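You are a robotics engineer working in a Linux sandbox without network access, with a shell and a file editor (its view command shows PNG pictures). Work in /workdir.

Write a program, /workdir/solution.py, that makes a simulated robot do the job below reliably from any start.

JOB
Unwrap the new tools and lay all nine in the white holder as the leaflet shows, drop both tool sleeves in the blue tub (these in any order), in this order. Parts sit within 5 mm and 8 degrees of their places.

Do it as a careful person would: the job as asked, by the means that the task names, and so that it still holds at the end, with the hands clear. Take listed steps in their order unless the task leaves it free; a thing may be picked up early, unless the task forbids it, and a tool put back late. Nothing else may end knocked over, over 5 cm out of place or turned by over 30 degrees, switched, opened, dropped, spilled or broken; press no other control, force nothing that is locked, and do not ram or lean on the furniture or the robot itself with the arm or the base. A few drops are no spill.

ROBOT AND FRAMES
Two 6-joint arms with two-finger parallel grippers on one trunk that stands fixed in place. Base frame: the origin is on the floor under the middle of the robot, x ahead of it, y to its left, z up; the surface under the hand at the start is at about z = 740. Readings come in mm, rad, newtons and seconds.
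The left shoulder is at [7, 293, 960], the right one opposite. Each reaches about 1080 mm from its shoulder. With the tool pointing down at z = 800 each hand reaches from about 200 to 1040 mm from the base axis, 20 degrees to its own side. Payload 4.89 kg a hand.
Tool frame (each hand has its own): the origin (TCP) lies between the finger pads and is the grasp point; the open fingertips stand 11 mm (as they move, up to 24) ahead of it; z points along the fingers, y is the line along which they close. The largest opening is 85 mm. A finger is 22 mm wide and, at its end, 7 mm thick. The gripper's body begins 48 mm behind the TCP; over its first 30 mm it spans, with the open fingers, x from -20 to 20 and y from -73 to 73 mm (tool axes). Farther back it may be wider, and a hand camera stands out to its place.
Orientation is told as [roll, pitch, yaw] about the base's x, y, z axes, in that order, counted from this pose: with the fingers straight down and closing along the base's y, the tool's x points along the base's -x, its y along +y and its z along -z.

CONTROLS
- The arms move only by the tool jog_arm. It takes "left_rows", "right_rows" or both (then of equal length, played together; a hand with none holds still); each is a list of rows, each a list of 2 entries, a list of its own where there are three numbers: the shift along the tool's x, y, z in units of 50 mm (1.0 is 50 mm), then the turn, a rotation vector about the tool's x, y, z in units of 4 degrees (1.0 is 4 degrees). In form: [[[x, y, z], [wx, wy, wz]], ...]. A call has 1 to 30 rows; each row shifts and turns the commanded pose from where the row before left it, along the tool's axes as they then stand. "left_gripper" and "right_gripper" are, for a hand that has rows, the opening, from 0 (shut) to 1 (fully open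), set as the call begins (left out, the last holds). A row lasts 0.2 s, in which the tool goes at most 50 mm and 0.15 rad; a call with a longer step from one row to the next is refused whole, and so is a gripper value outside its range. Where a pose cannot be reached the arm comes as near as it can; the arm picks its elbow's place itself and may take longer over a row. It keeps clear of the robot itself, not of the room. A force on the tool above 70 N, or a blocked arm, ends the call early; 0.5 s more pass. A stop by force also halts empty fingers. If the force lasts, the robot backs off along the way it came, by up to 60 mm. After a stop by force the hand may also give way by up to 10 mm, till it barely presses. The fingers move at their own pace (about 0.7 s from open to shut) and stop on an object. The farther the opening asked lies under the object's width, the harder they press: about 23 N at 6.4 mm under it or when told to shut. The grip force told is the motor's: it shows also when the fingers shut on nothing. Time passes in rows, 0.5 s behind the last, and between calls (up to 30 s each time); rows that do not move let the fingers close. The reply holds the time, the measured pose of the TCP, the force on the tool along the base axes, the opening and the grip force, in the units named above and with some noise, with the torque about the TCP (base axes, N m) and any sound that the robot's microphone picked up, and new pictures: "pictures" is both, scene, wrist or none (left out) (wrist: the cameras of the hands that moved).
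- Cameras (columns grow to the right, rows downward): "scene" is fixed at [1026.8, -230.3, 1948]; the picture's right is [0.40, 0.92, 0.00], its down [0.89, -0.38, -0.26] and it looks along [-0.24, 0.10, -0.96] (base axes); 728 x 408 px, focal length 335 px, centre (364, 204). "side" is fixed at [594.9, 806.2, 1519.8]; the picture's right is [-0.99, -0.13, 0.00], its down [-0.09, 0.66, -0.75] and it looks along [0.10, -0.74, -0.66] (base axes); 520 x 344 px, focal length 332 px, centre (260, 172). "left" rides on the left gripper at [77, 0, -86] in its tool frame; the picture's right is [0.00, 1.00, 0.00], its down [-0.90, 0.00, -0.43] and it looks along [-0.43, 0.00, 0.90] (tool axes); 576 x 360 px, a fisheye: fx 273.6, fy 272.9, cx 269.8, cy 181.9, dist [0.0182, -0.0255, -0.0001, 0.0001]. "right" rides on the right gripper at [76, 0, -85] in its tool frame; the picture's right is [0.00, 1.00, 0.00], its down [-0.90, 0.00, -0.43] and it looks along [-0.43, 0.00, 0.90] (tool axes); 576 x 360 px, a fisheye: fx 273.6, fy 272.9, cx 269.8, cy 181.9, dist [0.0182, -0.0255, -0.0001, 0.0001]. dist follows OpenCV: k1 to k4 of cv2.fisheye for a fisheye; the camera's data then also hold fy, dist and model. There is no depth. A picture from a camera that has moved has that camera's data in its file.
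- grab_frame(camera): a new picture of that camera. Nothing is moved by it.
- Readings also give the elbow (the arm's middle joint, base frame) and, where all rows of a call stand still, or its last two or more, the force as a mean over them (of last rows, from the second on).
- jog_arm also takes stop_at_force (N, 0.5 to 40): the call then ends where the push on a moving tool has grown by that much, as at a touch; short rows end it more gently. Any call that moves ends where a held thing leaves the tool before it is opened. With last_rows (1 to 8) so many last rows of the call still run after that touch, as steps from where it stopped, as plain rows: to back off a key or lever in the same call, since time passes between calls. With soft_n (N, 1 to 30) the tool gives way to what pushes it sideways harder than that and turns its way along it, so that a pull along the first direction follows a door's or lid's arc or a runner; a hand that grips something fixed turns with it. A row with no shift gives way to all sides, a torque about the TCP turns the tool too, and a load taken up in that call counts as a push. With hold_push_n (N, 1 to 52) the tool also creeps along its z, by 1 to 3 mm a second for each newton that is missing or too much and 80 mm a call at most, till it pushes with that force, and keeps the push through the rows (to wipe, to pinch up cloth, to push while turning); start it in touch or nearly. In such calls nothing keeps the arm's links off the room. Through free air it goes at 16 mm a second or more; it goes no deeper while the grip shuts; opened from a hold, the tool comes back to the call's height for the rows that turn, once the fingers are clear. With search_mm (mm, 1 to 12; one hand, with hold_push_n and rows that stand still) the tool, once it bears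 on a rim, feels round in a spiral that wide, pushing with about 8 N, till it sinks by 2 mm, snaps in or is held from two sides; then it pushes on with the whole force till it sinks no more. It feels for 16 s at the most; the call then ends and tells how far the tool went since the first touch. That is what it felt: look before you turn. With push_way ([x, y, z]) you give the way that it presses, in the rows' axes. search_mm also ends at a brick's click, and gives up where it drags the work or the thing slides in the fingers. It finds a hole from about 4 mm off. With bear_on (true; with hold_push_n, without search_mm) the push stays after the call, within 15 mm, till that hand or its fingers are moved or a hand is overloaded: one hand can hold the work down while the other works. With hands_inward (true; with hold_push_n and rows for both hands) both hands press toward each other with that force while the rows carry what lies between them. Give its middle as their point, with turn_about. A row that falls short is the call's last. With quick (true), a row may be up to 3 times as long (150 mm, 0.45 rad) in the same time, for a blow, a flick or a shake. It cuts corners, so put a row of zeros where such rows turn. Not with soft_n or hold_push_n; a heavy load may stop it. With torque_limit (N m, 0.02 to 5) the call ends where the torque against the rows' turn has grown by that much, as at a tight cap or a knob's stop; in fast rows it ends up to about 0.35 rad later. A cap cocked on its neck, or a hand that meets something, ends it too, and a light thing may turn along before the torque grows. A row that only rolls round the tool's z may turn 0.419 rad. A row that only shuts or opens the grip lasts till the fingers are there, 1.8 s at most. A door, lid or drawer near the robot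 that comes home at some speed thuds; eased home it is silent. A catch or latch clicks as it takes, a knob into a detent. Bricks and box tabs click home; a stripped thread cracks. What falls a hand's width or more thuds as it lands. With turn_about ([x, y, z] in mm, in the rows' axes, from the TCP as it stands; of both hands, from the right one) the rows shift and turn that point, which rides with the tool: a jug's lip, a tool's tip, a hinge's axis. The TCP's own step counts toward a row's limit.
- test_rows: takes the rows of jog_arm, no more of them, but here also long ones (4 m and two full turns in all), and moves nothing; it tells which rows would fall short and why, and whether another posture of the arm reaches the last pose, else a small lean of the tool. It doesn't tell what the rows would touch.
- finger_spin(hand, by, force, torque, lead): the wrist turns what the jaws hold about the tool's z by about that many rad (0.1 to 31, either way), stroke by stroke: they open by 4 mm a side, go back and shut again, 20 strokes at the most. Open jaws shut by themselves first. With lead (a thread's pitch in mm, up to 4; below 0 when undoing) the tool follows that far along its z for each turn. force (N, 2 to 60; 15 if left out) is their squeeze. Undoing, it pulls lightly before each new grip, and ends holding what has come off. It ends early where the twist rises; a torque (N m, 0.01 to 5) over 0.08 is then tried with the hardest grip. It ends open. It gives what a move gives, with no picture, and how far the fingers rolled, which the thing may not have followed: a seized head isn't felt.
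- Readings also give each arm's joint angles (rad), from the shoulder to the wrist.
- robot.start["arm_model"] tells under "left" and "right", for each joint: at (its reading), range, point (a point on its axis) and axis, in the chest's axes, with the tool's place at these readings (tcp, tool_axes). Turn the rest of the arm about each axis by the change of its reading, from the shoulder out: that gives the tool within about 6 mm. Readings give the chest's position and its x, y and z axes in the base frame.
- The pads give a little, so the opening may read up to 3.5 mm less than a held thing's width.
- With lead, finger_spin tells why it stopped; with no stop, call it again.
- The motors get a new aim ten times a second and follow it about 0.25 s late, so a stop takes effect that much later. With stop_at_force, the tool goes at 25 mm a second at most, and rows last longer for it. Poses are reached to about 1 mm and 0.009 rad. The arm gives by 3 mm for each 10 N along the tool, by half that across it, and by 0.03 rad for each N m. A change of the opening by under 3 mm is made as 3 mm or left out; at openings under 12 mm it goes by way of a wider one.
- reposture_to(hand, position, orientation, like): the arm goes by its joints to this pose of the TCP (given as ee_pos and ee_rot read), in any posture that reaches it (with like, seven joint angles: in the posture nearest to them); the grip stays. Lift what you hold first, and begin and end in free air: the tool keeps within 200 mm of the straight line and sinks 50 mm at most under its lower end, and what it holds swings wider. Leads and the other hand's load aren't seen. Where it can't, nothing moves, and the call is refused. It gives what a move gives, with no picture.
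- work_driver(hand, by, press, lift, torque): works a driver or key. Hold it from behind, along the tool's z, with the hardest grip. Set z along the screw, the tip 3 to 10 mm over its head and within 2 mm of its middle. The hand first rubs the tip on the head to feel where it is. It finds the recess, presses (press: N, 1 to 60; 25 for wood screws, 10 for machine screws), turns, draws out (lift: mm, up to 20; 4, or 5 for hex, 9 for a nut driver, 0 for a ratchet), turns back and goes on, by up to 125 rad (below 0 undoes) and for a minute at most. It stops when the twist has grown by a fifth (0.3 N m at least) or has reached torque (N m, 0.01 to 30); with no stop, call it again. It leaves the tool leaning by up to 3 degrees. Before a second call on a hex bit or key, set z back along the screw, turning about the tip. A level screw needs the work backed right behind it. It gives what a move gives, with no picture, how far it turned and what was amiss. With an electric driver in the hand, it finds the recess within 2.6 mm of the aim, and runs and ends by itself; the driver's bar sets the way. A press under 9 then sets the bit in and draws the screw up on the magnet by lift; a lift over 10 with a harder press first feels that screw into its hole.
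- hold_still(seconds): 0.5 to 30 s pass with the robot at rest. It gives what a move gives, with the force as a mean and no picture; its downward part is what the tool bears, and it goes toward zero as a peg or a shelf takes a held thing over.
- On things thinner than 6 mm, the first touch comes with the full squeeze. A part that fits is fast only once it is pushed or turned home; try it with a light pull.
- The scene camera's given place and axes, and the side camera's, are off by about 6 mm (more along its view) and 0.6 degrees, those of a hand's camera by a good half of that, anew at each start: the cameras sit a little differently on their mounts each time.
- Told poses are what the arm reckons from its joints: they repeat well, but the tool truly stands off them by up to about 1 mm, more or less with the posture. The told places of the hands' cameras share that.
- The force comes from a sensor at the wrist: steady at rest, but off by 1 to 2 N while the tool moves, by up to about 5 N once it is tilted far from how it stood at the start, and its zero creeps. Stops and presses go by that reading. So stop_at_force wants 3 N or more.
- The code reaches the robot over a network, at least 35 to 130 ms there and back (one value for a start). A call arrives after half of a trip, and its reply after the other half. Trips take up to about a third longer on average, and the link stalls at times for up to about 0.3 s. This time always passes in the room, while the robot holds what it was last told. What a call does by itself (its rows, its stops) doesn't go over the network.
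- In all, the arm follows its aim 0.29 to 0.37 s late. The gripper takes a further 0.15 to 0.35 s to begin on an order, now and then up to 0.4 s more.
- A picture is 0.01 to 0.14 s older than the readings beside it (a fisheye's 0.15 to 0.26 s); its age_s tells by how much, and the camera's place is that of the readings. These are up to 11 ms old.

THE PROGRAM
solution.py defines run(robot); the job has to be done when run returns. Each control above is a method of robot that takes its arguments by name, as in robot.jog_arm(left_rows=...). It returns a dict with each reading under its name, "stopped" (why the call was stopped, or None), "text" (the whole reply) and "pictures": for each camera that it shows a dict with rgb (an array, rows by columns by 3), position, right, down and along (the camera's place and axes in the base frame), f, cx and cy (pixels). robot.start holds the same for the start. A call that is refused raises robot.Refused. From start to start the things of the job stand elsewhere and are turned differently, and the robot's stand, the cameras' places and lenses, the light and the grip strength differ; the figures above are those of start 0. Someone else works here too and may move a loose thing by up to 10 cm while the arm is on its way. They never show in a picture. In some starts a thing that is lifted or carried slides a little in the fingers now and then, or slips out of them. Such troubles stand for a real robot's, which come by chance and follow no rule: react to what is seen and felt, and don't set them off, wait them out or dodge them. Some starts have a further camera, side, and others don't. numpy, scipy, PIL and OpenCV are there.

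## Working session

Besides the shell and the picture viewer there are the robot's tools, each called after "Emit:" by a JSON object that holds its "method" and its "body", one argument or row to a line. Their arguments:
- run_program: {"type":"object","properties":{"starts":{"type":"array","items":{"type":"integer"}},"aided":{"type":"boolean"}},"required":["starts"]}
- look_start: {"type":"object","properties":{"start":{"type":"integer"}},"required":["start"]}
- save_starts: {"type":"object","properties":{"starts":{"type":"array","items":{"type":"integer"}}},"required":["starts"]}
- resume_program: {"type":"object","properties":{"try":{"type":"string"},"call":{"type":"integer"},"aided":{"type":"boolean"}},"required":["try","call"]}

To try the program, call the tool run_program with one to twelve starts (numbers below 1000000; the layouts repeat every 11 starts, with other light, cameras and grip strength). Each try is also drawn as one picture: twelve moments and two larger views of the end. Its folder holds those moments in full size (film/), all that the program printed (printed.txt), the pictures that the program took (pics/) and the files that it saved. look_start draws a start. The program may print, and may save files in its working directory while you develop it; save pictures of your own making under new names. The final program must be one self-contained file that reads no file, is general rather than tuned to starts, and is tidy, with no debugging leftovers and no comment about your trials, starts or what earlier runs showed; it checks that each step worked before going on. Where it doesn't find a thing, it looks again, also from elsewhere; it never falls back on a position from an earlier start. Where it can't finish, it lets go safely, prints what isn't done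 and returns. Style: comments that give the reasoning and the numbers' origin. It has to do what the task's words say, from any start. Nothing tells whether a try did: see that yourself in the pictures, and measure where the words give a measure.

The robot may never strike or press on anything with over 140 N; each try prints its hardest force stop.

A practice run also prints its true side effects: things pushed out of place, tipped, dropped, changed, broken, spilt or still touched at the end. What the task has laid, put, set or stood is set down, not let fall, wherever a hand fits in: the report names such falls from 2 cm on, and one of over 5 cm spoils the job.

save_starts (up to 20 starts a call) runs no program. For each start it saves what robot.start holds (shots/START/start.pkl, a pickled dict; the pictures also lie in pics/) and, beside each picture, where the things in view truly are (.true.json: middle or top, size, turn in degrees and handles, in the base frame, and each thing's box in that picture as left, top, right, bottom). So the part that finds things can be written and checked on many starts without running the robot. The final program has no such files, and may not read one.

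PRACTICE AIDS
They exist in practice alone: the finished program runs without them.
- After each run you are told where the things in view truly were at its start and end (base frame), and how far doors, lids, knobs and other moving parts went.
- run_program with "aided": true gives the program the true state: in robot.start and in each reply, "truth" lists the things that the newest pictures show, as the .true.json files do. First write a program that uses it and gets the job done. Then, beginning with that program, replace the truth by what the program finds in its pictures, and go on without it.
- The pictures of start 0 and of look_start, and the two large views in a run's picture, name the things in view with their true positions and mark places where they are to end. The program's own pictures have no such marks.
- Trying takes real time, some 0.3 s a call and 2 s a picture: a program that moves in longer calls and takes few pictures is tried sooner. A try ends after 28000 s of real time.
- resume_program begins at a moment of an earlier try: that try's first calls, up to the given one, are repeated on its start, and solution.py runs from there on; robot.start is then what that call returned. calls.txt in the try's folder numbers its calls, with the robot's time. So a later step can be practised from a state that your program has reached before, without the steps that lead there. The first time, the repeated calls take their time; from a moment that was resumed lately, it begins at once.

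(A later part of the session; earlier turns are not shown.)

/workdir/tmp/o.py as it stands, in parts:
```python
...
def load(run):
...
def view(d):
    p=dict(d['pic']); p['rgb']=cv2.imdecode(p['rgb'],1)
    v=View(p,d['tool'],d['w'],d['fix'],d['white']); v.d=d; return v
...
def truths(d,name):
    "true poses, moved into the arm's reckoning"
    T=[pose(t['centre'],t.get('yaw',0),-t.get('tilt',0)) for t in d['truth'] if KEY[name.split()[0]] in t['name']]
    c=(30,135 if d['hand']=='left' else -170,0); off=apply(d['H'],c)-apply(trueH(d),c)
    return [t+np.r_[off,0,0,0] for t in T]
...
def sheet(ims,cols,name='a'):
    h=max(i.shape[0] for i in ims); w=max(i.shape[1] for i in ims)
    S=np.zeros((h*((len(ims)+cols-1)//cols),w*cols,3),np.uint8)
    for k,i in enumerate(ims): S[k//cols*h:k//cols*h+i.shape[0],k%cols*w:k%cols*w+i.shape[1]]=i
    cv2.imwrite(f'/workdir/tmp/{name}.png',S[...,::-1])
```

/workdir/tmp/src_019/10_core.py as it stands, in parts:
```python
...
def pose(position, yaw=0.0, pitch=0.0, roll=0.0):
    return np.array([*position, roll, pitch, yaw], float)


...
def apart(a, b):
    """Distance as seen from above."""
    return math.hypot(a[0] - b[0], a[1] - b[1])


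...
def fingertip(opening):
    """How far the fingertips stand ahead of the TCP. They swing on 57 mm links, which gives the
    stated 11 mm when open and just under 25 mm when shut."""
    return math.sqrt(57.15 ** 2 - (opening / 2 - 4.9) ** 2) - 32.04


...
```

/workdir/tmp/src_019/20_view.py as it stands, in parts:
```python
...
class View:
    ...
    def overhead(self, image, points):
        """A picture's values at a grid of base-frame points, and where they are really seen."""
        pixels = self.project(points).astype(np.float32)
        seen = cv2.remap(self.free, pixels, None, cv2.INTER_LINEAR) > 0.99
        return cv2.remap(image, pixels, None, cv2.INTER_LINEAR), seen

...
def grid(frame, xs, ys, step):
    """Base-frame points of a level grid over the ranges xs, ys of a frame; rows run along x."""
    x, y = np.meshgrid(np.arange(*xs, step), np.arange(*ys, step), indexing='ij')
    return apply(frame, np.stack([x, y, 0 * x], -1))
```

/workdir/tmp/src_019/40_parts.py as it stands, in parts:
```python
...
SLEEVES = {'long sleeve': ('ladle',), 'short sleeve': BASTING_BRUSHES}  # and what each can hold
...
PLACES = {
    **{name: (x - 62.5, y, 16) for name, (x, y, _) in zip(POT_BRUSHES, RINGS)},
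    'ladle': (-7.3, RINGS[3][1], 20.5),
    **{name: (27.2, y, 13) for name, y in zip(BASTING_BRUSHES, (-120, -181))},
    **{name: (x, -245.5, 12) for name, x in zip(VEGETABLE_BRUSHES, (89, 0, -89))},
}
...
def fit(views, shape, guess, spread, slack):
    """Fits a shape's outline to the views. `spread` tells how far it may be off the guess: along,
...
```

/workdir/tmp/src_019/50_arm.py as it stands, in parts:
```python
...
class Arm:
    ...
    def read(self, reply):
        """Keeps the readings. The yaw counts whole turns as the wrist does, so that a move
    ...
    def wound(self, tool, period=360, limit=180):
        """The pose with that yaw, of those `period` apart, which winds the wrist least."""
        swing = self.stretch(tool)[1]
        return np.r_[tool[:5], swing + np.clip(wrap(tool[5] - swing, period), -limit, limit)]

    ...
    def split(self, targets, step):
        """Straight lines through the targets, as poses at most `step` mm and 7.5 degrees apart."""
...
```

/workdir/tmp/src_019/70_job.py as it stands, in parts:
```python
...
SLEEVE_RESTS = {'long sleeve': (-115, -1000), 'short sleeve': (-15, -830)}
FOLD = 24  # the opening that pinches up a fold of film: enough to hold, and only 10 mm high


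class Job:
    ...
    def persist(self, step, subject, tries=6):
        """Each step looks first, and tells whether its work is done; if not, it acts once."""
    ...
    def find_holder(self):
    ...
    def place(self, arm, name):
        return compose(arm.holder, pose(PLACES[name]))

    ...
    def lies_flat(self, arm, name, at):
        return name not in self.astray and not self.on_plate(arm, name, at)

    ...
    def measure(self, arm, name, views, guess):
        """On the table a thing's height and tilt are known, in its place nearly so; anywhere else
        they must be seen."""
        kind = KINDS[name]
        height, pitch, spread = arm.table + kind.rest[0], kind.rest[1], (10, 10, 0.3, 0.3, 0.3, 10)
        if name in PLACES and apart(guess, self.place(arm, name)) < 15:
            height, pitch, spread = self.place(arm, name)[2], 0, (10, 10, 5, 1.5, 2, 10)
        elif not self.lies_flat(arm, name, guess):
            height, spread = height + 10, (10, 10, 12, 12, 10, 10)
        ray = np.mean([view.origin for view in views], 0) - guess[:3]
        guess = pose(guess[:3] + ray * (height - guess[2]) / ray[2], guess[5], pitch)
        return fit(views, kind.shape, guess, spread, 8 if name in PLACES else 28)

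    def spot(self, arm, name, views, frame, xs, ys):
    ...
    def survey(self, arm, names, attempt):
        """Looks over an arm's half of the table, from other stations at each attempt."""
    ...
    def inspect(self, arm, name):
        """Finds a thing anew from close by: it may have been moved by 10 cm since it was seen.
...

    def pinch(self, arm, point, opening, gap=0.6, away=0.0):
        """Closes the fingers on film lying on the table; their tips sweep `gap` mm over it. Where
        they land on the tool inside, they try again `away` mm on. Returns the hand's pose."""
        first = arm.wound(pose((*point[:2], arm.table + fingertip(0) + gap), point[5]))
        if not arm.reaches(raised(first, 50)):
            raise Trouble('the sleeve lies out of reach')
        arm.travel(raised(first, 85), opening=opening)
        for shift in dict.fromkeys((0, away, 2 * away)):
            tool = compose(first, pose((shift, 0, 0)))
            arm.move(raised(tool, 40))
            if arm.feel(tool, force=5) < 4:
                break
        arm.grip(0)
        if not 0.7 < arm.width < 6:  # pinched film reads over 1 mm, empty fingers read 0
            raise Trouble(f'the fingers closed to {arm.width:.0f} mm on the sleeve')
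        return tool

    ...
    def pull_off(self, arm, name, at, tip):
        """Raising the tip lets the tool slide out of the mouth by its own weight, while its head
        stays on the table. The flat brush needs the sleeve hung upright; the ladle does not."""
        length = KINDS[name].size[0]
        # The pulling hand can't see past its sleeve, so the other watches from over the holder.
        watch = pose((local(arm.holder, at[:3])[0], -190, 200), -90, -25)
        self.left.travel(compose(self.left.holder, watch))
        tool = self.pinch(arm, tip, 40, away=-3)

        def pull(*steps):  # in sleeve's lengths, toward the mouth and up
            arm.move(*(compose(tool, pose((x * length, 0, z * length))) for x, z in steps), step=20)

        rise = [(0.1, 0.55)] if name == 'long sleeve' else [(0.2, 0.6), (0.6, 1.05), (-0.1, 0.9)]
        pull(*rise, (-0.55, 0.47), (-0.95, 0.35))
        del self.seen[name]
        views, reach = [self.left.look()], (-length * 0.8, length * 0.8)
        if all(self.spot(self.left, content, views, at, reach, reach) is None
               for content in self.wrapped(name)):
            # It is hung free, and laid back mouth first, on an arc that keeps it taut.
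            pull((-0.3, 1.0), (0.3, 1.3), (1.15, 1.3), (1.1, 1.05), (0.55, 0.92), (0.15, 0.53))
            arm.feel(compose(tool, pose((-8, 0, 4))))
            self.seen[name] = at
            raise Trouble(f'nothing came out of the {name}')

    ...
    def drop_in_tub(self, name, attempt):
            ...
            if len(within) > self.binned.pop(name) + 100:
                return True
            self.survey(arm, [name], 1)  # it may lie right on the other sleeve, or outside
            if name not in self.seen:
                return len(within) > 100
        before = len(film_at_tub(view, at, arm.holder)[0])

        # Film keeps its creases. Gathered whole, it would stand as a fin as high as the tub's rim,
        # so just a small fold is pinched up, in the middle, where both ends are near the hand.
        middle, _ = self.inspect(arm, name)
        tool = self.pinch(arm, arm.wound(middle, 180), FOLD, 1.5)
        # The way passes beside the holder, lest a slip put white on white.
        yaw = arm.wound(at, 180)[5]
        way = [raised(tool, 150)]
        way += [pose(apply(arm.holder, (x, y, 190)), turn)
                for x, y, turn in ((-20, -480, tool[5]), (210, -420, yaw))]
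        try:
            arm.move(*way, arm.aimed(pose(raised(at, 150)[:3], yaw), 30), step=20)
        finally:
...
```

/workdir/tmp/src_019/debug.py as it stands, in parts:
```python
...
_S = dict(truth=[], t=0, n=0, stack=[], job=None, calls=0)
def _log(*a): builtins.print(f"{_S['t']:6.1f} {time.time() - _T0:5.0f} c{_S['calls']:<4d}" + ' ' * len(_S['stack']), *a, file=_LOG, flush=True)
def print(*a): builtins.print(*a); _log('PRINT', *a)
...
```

```bash
cd /workdir && python3 tmp/story.py 019_start209 cream 9; echo; sed -n 100,135p runs/019_start206/log.txt | grep -E "view|spot short|feel|grip|PRINT|find_tip" | sed -E 's/ +/ /g; s/, /,/g' | cut -c1-150; echo; sed -n 94,206p runs/019_start207/log.txt | grep -E "view|spot (short|cream)|feel|grip|PRINT|find_|snag_side|STOP" | sed -E 's/ +/ /g; s/, /,/g' | cut -c1-140
```

```text
395s c234 #0 seen[714,-424,757,2,7,94]E[-3,2,11,7,0] v56 pick[716,-442,780,0,0,94] f0 g0.0 !the fingers did not get hold of the
413s c242 #1 seen[715,-425,748,2,0,94]E[-4,1,2,0,0] v57 FETCH pick[716,-443,769,0,0,-85] f0 g18.4 f12
438s c256 #2 seen[713,-452,744,0,0,93]E[-1,1,-1,0,-0] v59 pick[714,-470,764,0,0,93] f0 g19.2 f7
465s c269 #3 seen[730,-245,762,0,0,-0]E[-3,0,0,0,-0] v61
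698s c425 #0 seen[731,-245,762,0,0,-0]E[-2,0,0,0,-0] v95
859s c523 #0 seen[730,-245,762,0,0,-0]E[-3,0,0,0,-0] v121

 147.5 280 c93 < find_tip [664.4,-508.9,743.6,0.0,0.0,90.0]
 152.7 285 c96 feel [664.4,-508.9,765.1,0.0,0.0,90.0] at [664.6,-508.4,765.2,0.0,0.2,90.3] left 0.53
 154.4 297 c97 grip 0 -> 1.5
 155.7 311 c98 PRINT Trying again: the right arm stopped: stopped in row 3 (right hand): the held thing left the tool; the commanded pose is now the m
 156.9 312 c99 grip 15.00 -> 14.8
 161.4 316 c103 view v27 right [666.5,-420.6,869.4,0.0,0.3,89.9]
 161.4 316 c103 spot short sleeve [668.8,-411.5,749.6,0.0,0.0,84.9] ERR [15.6,-0.4,-0.4,0.0,0.0]
 163.8 318 c106 view v28 right [665.3,-455.3,860.0,0.0,-0.5,85.0]
 163.8 318 c106 < find_tip [664.9,-490.5,743.6,0.0,0.0,84.9]
 168.7 326 c109 feel [664.9,-490.5,765.1,0.0,0.0,84.9] at [665.5,-490.7,765.7,-0.1,0.2,85.0] left 0.86
 170.2 340 c110 grip 0 -> 14.0
 170.2 340 c110 PRINT Trying again: the fingers closed to 14 mm on the sleeve
 171.1 352 c111 feel [663.4,-491.3,765.6,0.4,0.3,85.2] at [663.4,-491.5,765.1,0.4,0.3,85.1] left 0.54
 173.4 373 c112 grip 28.20 -> 28.8
 177.9 378 c116 view v29 right [667.9,-411.5,869.2,-0.1,0.2,85.0]
 177.9 378 c116 spot short sleeve [653.3,-420.2,749.6,0.0,0.0,108.1] ERR [6.4,-2.4,0.6,0.0,0.0]
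 180.7 380 c119 view v30 right [667.0,-461.5,860.2,-0.1,0.0,107.8]
 180.7 380 c119 < find_tip [676.7,-506.2,743.6,0.0,0.0,108.1]
 185.9 383 c122 feel [676.7,-506.2,765.1,0.0,0.0,108.1] at [676.7,-506.5,765.4,0.5,0.2,108.3] left 0.45
 187.3 390 c123 grip 0 -> 1.5

 146.3 284 c90 view v25 right [670.7,-424.7,866.7,0.1,0.1,90.3]
 146.3 284 c90 spot short sleeve [667.7,-421.7,749.0,0.0,0.0,90.1] ERR [5.3,-2.7,3.0,0.0,0.0]
 149.1 287 c93 view v26 right [667.1,-307.3,859.0,0.1,0.1,90.3]
 149.1 287 c93 < snag_side -1
 149.1 287 c93 < find_corner [689.5,-334.2,743.0,0.0,0.0,90.1]
 155.0 295 c96 feel [689.5,-334.2,764.5,0.0,0.0,90.1] at [690.0,-334.1,764.7,-0.1,0.2,90.3] left 0.50
 156.6 304 c97 grip 0 -> 0.4
 156.6 304 c97 PRINT Trying again: the fingers closed to 0 mm on the sleeve
 157.9 310 c98 grip 15.40 -> 15.6
 164.4 321 c102 view v27 right [594.9,-392.6,928.3,0.1,-0.3,0.5]
 167.5 323 c105 view v28 right [774.9,-393.3,928.8,0.0,0.3,-0.5]
 172.1 327 c108 view v29 right [804.3,-461.9,928.5,0.0,0.0,89.8]
 175.1 330 c111 view v30 right [805.0,-272.8,930.1,0.0,0.0,89.9]
 178.2 333 c114 view v31 right [795.2,-61.8,928.4,0.0,0.0,89.8]
 182.6 336 c117 view v32 right [665.6,-73.1,929.2,0.0,-0.2,0.1]
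 187.9 340 c120 view v33 right [602.8,-701.3,929.1,0.0,0.1,-0.4]
 187.9 342 c120 spot cream basting brush None 
 194.4 347 c123 view v34 right [667.1,-421.5,869.2,-0.1,0.2,90.2]
 194.4 347 c123 spot short sleeve [665.1,-418.1,749.0,0.0,0.0,86.7] ERR [8.0,-1.6,2.0,0.0,0.0]
 197.4 350 c126 view v35 right [671.7,-304.0,859.7,0.2,0.0,86.6]
 197.4 350 c126 < snag_side -1
 197.4 350 c126 < find_corner [688.9,-334.9,743.0,0.0,0.0,86.7]
 202.6 362 c129 feel [688.9,-334.9,764.5,0.0,0.0,86.7] at [688.8,-335.3,764.8,0.0,0.5,86.6] left 0.55
 204.2 372 c130 grip 0 -> 0.8
 208.7 399 c132 feel [700.9,-335.6,766.5,0.0,0.0,86.7] at [700.9,-335.6,766.2,0.3,0.1,86.4] left 0.30
 210.3 406 c133 grip 25 -> 24.8
 214.3 415 c137 view v36 right [665.1,-417.7,869.0,-0.1,-0.2,86.8]
 214.3 415 c137 spot short sleeve [681.2,-418.6,749.0,0.0,0.0,87.7] ERR [7.5,-2.9,2.0,0.0,0.0]
 217.2 418 c140 view v37 right [685.3,-304.5,858.5,0.0,0.0,87.7]
 217.2 418 c140 < snag_side 0
 220.4 420 c143 view v38 right [679.8,-462.7,859.2,0.0,-0.1,87.7]
 220.4 420 c143 < find_tip [674.0,-507.4,743.0,0.0,0.0,87.7]
 230.6 430 c147 feel [674.0,-507.4,764.5,0.0,0.0,87.7] at [673.8,-507.2,764.4,-0.1,0.0,87.7] left 0.27
 232.1 445 c148 grip 0 -> 1.6
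 239.8 527 c151 view v39 left [683.5,-202.2,942.9,-0.3,-24.7,-89.6]
 239.8 527 c151 spot cream basting brush None 
 254.3 645 c154 feel [673.6,-515.4,768.5,0.0,0.0,87.7] at [674.7,-514.9,773.8,0.2,0.2,87.7] left 5.43
 254.3 645 c154 PRINT Trying again: nothing came out of the short sleeve
 255.3 652 c155 grip 100.20 -> 85.2
 258.0 673 c157 feel [674.7,-514.9,765.0,0.2,0.2,87.7] at [674.5,-514.6,773.7,0.2,0.1,87.7] left 8.71
 259.4 683 c158 grip 16.60 -> 16.4
 271.1 695 c163 view v40 right [664.5,-502.1,1009.2,0.1,0.0,-0.1]
 274.1 697 c166 view v41 right [844.3,-502.2,1008.7,0.1,0.0,-0.1]
 278.5 701 c169 view v42 right [875.0,-572.8,1009.0,0.0,0.0,89.8]
 281.4 704 c172 view v43 right [874.8,-382.4,1008.6,0.0,0.0,89.8]
 284.6 707 c175 view v44 right [865.0,-172.3,1008.6,0.0,0.0,89.8]
 289.1 711 c178 view v45 right [736.0,-182.0,1008.4,-0.2,-0.2,-0.1]
 294.3 715 c181 view v46 right [673.9,-812.5,1009.4,0.0,0.1,0.0]
 294.3 717 c181 spot cream basting brush None 
 300.6 722 c184 view v47 right [681.7,-418.4,868.6,0.0,0.0,87.5]
 300.6 722 c184 spot short sleeve [701.4,-419.7,749.0,0.0,0.0,72.0] ERR [24.1,1.1,-7.0,0.0,0.0]
 303.6 725 c187 view v48 right [736.7,-311.3,858.8,0.1,0.0,72.1]
 303.6 725 c187 < snag_side 0
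 306.8 728 c190 view v49 right [687.5,-461.6,860.1,0.1,0.0,72.1]
 306.8 728 c190 < find_tip [681.4,-505.8,743.0,0.0,0.0,72.0]
 317.6 740 c194 feel [681.4,-505.8,764.5,0.0,0.0,72.0] at [681.1,-505.4,774.1,0.0,0.0,72.2] left 9.61
 321.1 752 c196 feel [680.5,-508.6,764.5,0.0,0.0,72.0] at [681.1,-508.4,772.4,-0.1,0.0,72.2] left 7.92
 324.6 766 c198 feel [679.6,-511.5,764.5,0.0,0.0,72.0] at [679.5,-511.4,772.0,-0.2,0.0,71.7] left 7.50
 326.1 776 c199 grip 0 -> 1.2
 333.8 820 c202 view v50 left [699.4,-202.8,947.3,-0.2,-25.0,-90.2]
 333.8 821 c202 spot cream basting brush [705.9,-457.9,744.8,-0.0,-0.0,260.8] ERR [0.2,-2.1,-1.2,180.0,-0.2]
 339.4 864 c204 feel [638.6,-841.9,767.0,0.0,0.0,89.9] at [638.5,-841.7,767.0,-0.1,-0.1,90.0] left 0.21
 341.0 871 c205 grip 30 -> 30.4
 350.9 880 c210 view v51 right [639.0,-752.7,868.8,0.0,0.1,90.0]
```

```bash
cd /workdir && cat > tmp/t_flip.py <<'E'
exec(open('/workdir/tmp/o.py').read())
for run in [r_.split('/')[-1] for p in sys.argv[1].split(',') for r_ in sorted(glob.glob(f'/workdir/runs/{p}*'))]:
    D=load(run); last={}
    for d in D:
        for t in d['truth']:
            if 'basting' in t['name'] or 'pot' in t['name']: last[t['name']]=(d['n'],t.get('tilt'))
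    print(run,{k.split()[0][:5]:v for k,v in last.items() if v[1] and abs(v[1])>3})
D=load('019_start207')
print([t for t in D[-3]['truth'] if 'basting' in t['name']])
print([t for t in D[51]['truth']+D[50]['truth'] if 'cream' in t['name']])
E
python3 tmp/t_flip.py 014,016,018,019
```

```text
014_start22 {}
014_start23 {'red': (156, 164)}
014_start24 {}
014_start25 {}
014_start26 {}
014_start27 {}
014_start28 {}
014_start29 {}
014_start30 {}
014_start31 {}
014_start32 {}
016_start33 {}
016_start34 {}
016_start35 {}
016_start36 {}
016_start37 {}
016_start38 {}
016_start39 {}
016_start40 {}
016_start41 {}
016_start42 {}
016_start43 {}
018_start44 {}
018_start45 {'green': (206, 90)}
018_start46 {'green': (231, 6)}
018_start47 {}
018_start48 {'red': (214, 13)}
018_start49 {}
018_start50 {}
018_start51 {}
018_start52 {}
018_start54 {}
019_start200 {}
019_start201 {}
019_start202 {}
019_start203 {}
019_start204 {}
019_start205 {}
019_start206 {}
019_start207 {'cream': (136, 180)}
019_start208 {}
019_start209 {}
019_start210 {}
[{'name': 'cream basting brush', 'centre': [683.0, -194.0, 763.0], 'size': [147.0, 43.0, 12.0], 'yaw': 1.0, 'tilt': 180, 'foot_top_z': [757.0, 769.0]}, {'name': 'red basting brush', 'centre': [680.0, -134.0, 763.0], 'size': [147.0, 43.0, 12.0], 'yaw': 0.0, 'tilt': 0, 'foot_top_z': [757.0, 769.0]}]
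[{'name': 'cream basting brush', 'centre': [708.0, -458.0, 746.0], 'size': [147.0, 43.0, 12.0], 'yaw': -99.0, 'tilt': 180, 'foot_top_z': [740.0, 752.0]}, {'name': 'cream basting brush', 'centre': [708.0, -458.0, 746.0], 'size': [147.0, 43.0, 12.0], 'yaw': -99.0, 'tilt': 180, 'foot_top_z': [740.0, 752.0]}]
```

```bash
cd /workdir && cat > tmp/t_face.py <<'E'
exec(open('/workdir/tmp/o.py').read())
ims=[]
for run in ('019_start207','019_start206','019_start200'):
    D=load(run)
    c=[d for d in D if d['subject']=='cream basting brush' and 'inspect' in d['stack']]
    for d in (c[0],c[-1]):
        v=view(d); T=truths(d,'cream basting brush')[0]; 
        A=grid(pose(T[:3]+[0,0,3],T[5]+90),(-35,35),(-90,90),0.26)
        im,_=v.overhead(v.picture['rgb'],A); im=np.ascontiguousarray(im)
        cv2.putText(im,f"{run[4:]} tilt {-T[4]:.0f}",(3,12),0,0.45,(255,255,0),1); ims.append(im)
sheet(ims,2)
E
python3 tmp/t_face.py
```

```text
(no output)
```

View /workdir/tmp/a.png

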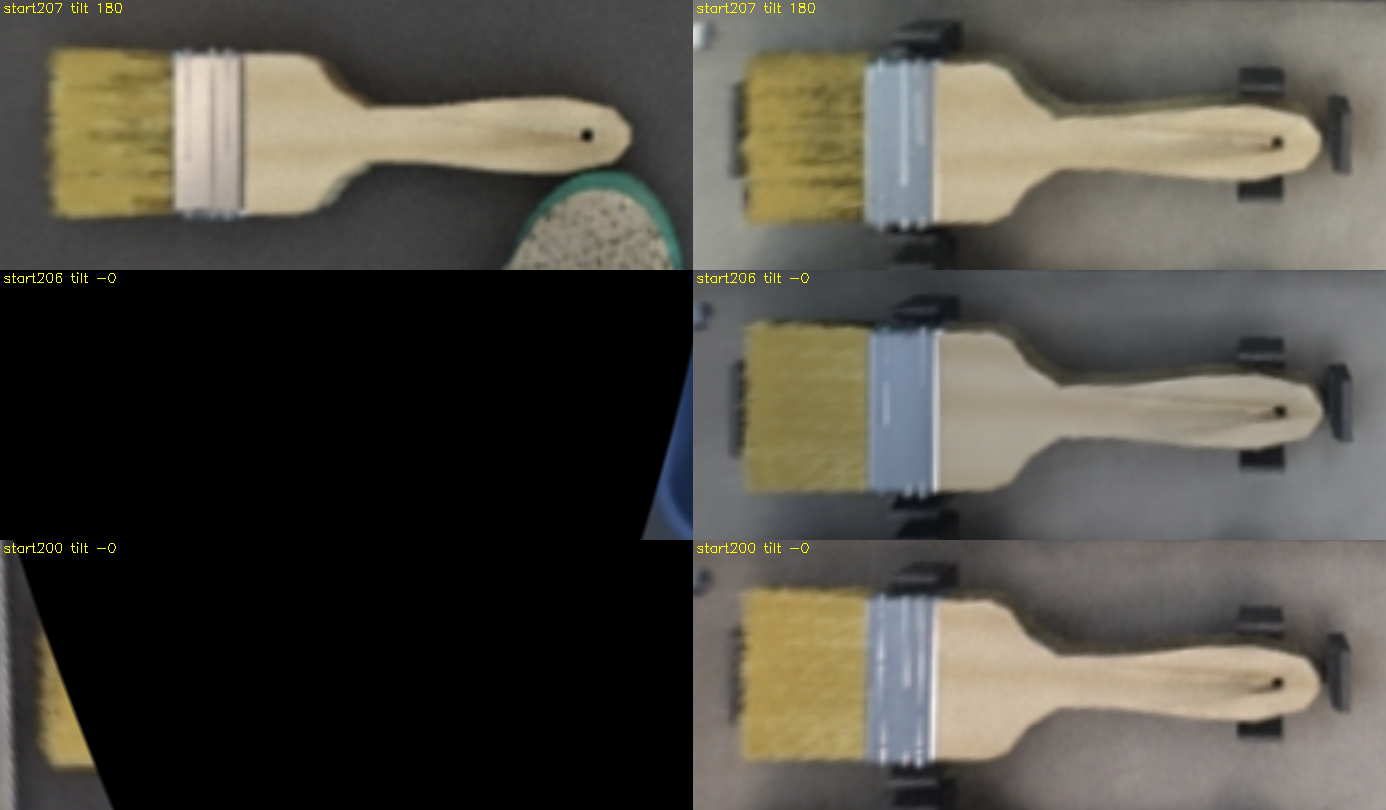

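```bash
cd /workdir && cat > tmp/t_seq.py <<'E'
exec(open('/workdir/tmp/o.py').read())
D=load('019_start207'); ims=[]
for n in (26,35,37,48):
    v=view(D[n]); A=grid(pose((675,-370,744),90),(-80,70),(-60,60),0.35)[::-1,::-1]
    im,_=v.overhead(v.picture['rgb'],A); im=np.ascontiguousarray(im); cv2.putText(im,f"v{n}",(3,12),0,0.45,(255,255,0),1); ims.append(im)
    print(n,[(t['centre'],t.get('yaw'),t.get('tilt')) for t in D[n]['truth'] if 'cream' in t['name']])
for n in (39,47,49,50):
    im=view(D[n]).picture['rgb'][:,100:443].copy(); cv2.putText(im,f"v{n}",(3,12),0,0.45,(255,255,0),1); ims.append(im)
    print(n,[(t['centre'],t.get('yaw'),t.get('tilt')) for t in D[n]['truth'] if 'cream' in t['name']])
sheet(ims,4)
E
python3 tmp/t_seq.py
```

```text
26 [([667.0, -422.0, 746.0], 84.0, 0)]
35 [([667.0, -426.0, 746.0], 86.0, 0)]
37 [([679.0, -428.0, 746.0], 88.0, 0)]
48 [([704.0, -458.0, 746.0], -101.0, 180)]
39 [([675.0, -592.0, 776.0], 82.0, 26)]
47 [([704.0, -458.0, 746.0], -101.0, 180)]
49 [([704.0, -458.0, 746.0], -101.0, 180)]
50 [([708.0, -458.0, 746.0], -99.0, 180)]
```

View /workdir/tmp/a.png

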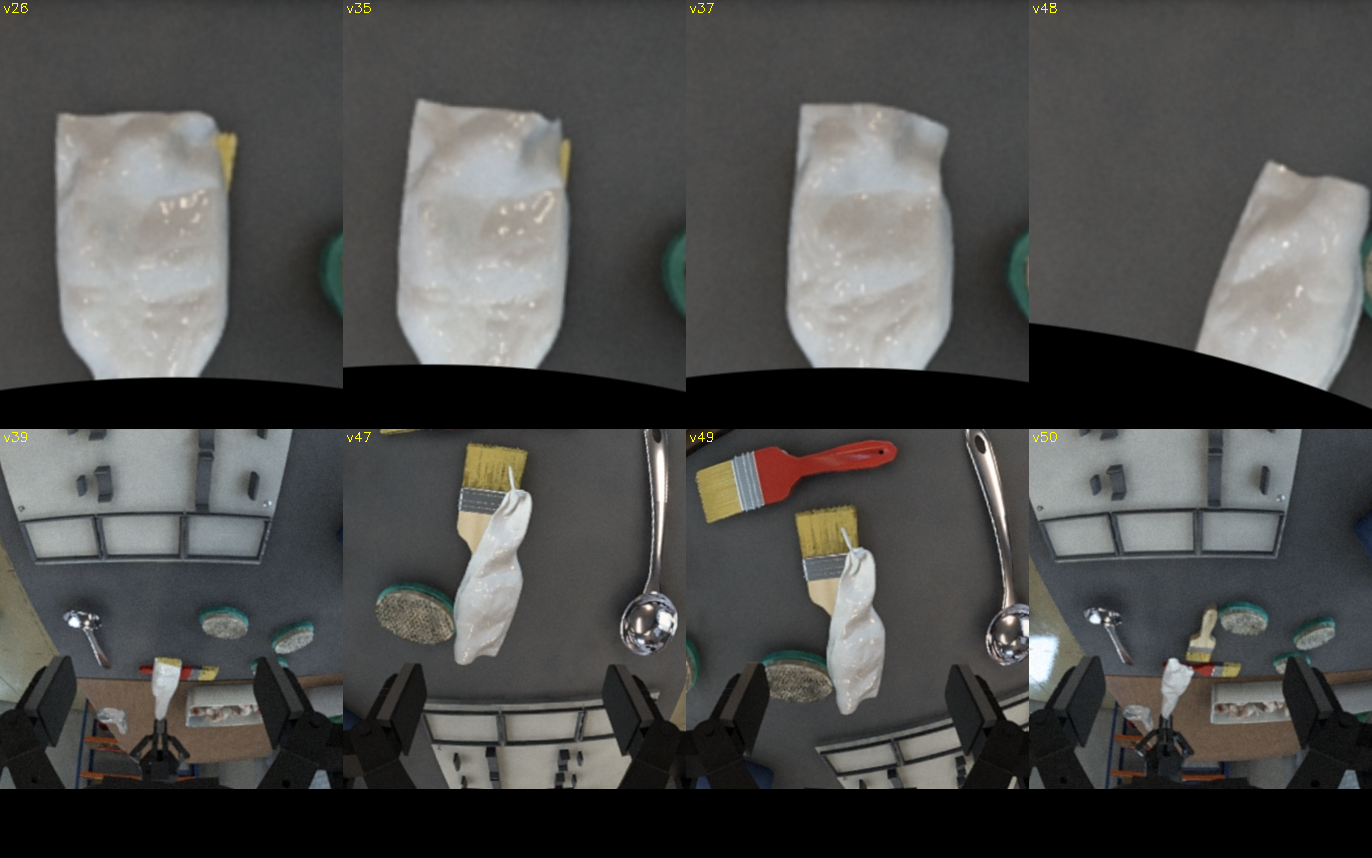

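```bash
cd /workdir && python3 - <<'E'
def sub(p,a,b):
    s=open(p).read(); assert s.count(a)==1,(p,a,s.count(a)); open(p,'w').write(s.replace(a,b))
J='src/70_job.py'
sub(J,"def pinch(self, arm, point, opening, gap=0.6, away=0.0):","def pinch(self, arm, point, opening, away=0.0):")
sub(J,"their tips sweep `gap` mm over it.","their tips sweep 0.6 mm over it.")
sub(J,"arm.table + fingertip(0) + gap)","arm.table + fingertip(0) + 0.6)")
sub(J,"FOLD = 24  # the opening that pinches up a fold of film: enough to hold, and only 10 mm high\n","")
sub(J,"""        # so just a small fold is pinched up, in the middle, where both ends are near the hand.
""","""        # so just a small fold is pinched up (a wider one if that fails), in the middle, where both
        # ends are near the hand.
""")
sub(J,"arm.wound(middle, 180), FOLD, 1.5)","arm.wound(middle, 180), 24 + 6 * attempt)")
sub(J,"[(0.2, 0.6), (0.6, 1.05), (-0.1, 0.9)]","[(0.2, 0.6), (0.6, 1.22), (-0.1, 1.0)]")
sub(J,"""        height, pitch, spread = arm.table + kind.rest[0], kind.rest[1], (10, 10, 0.3, 0.3, 0.3, 10)
        if name in PLACES and apart(guess, self.place(arm, name)) < 15:
            height, pitch, spread = self.place(arm, name)[2], 0, (10, 10, 5, 1.5, 2, 10)
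        elif not self.lies_flat(arm, name, guess):
            height, spread = height + 10, (10, 10, 12, 12, 10, 10)
        ray = np.mean([view.origin for view in views], 0) - guess[:3]
        guess = pose(guess[:3] + ray * (height - guess[2]) / ray[2], guess[5], pitch)
        return fit(views, kind.shape, guess, spread, 8 if name in PLACES else 28)
""","""        flat = self.lies_flat(arm, name, guess)
        height, pitch, spread = arm.table + kind.rest[0], kind.rest[1], (10, 10, 0.3, 0.3, 0.3, 10)
        if name in PLACES and apart(guess, self.place(arm, name)) < 15:
            height, pitch, spread = self.place(arm, name)[2], 0, (10, 10, 5, 1.5, 2, 10)
        elif not flat:
            height, spread = height + 10, (10, 10, 12, 12, 10, 10)
        ray = np.mean([view.origin for view in views], 0) - guess[:3]
        guess = pose(guess[:3] + ray * (height - guess[2]) / ray[2], guess[5], pitch)
        at, share = fit(views, kind.shape, guess, spread, 8 if name in PLACES else 28)
        if not flat and self.lies_flat(arm, name, at):  # it is just clear of the plate after all
            return self.measure(arm, name, views, at)
        return at, share
""")
E
sed -i 's/        flat = self.lies_flat(arm, name, guess)/        on_table = self.lies_flat(arm, name, guess)/; s/        elif not flat:/        elif not on_table:/; s/        if not flat and self.lies_flat(arm, name, at):  # it is just clear of the plate after all/        if not on_table and self.lies_flat(arm, name, at):  # just clear of the plate after all/' src/70_job.py
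cat dev/t_snag.py; cat > dev/t_sleeves.py <<'E'
def print(*a): _log('PRINT', *a)
def _work(self):
    self.find_holder()
    for arm in self.arms: self.persist(self.calibrate, arm)
    self.survey(self.right, ['tub', *list(PLACES)[3:], *SLEEVES], 0)
    self.persist(self.unwrap, 'short sleeve', 10)
    self.inspect(self.right, 'cream basting brush')
    _log('RESULT', [(t['centre'], t.get('yaw'), t.get('tilt')) for t in _S['truth'] if 'cream' in t['name']])
    self.persist(self.drop_in_tub, 'short sleeve')
Job.work = _work
E
./mk.sh dev dev/t_sleeves.py; awk 'length>100{print FILENAME": "FNR": "length}' src/[0-9]*.py
python3 -c "
print([(s,s%11) for s in range(211,260)])"
```

```text
def _work(self):
    self.find_holder()
    for arm in self.arms: self.persist(self.calibrate, arm)
    self.survey(self.right, ['tub', *list(PLACES)[3:], *SLEEVES], 0)
    ok = self.persist(self.unwrap, 'short sleeve', 3)
    self.todo = [] if ok else ['unwrap']
Job.work = _work
_ss = snag_side
def snag_side(view, kind, at):
    mouth = compose(at, pose((kind.size[0] / 2, 0, -4)))
    def yellow(xs, ys):
        values, seen = view.overhead(view.strength('yellow'), grid(mouth, xs, ys, 1.0)); return round((values * seen).sum())
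    _log('yellow', yellow((-40, 5), (20, 42)), yellow((-40, 5), (-42, -20)), yellow((0, 25), (-15, 15)), [(t['centre'], t['yaw']) for t in _S['truth'] if 'cream' in t['name']])
    return _ss(view, kind, at)
1624 solution.py
[(211, 2), (212, 3), (213, 4), (214, 5), (215, 6), (216, 7), (217, 8), (218, 9), (219, 10), (220, 0), (221, 1), (222, 2), (223, 3), (224, 4), (225, 5), (226, 6), (227, 7), (228, 8), (229, 9), (230, 10), (231, 0), (232, 1), (233, 2), (234, 3), (235, 4), (236, 5), (237, 6), (238, 7), (239, 8), (240, 9), (241, 10), (242, 0), (243, 1), (244, 2), (245, 3), (246, 4), (247, 5), (248, 6), (249, 7), (250, 8), (251, 9), (252, 10), (253, 0), (254, 1), (255, 2), (256, 3), (257, 4), (258, 5), (259, 6)]
```

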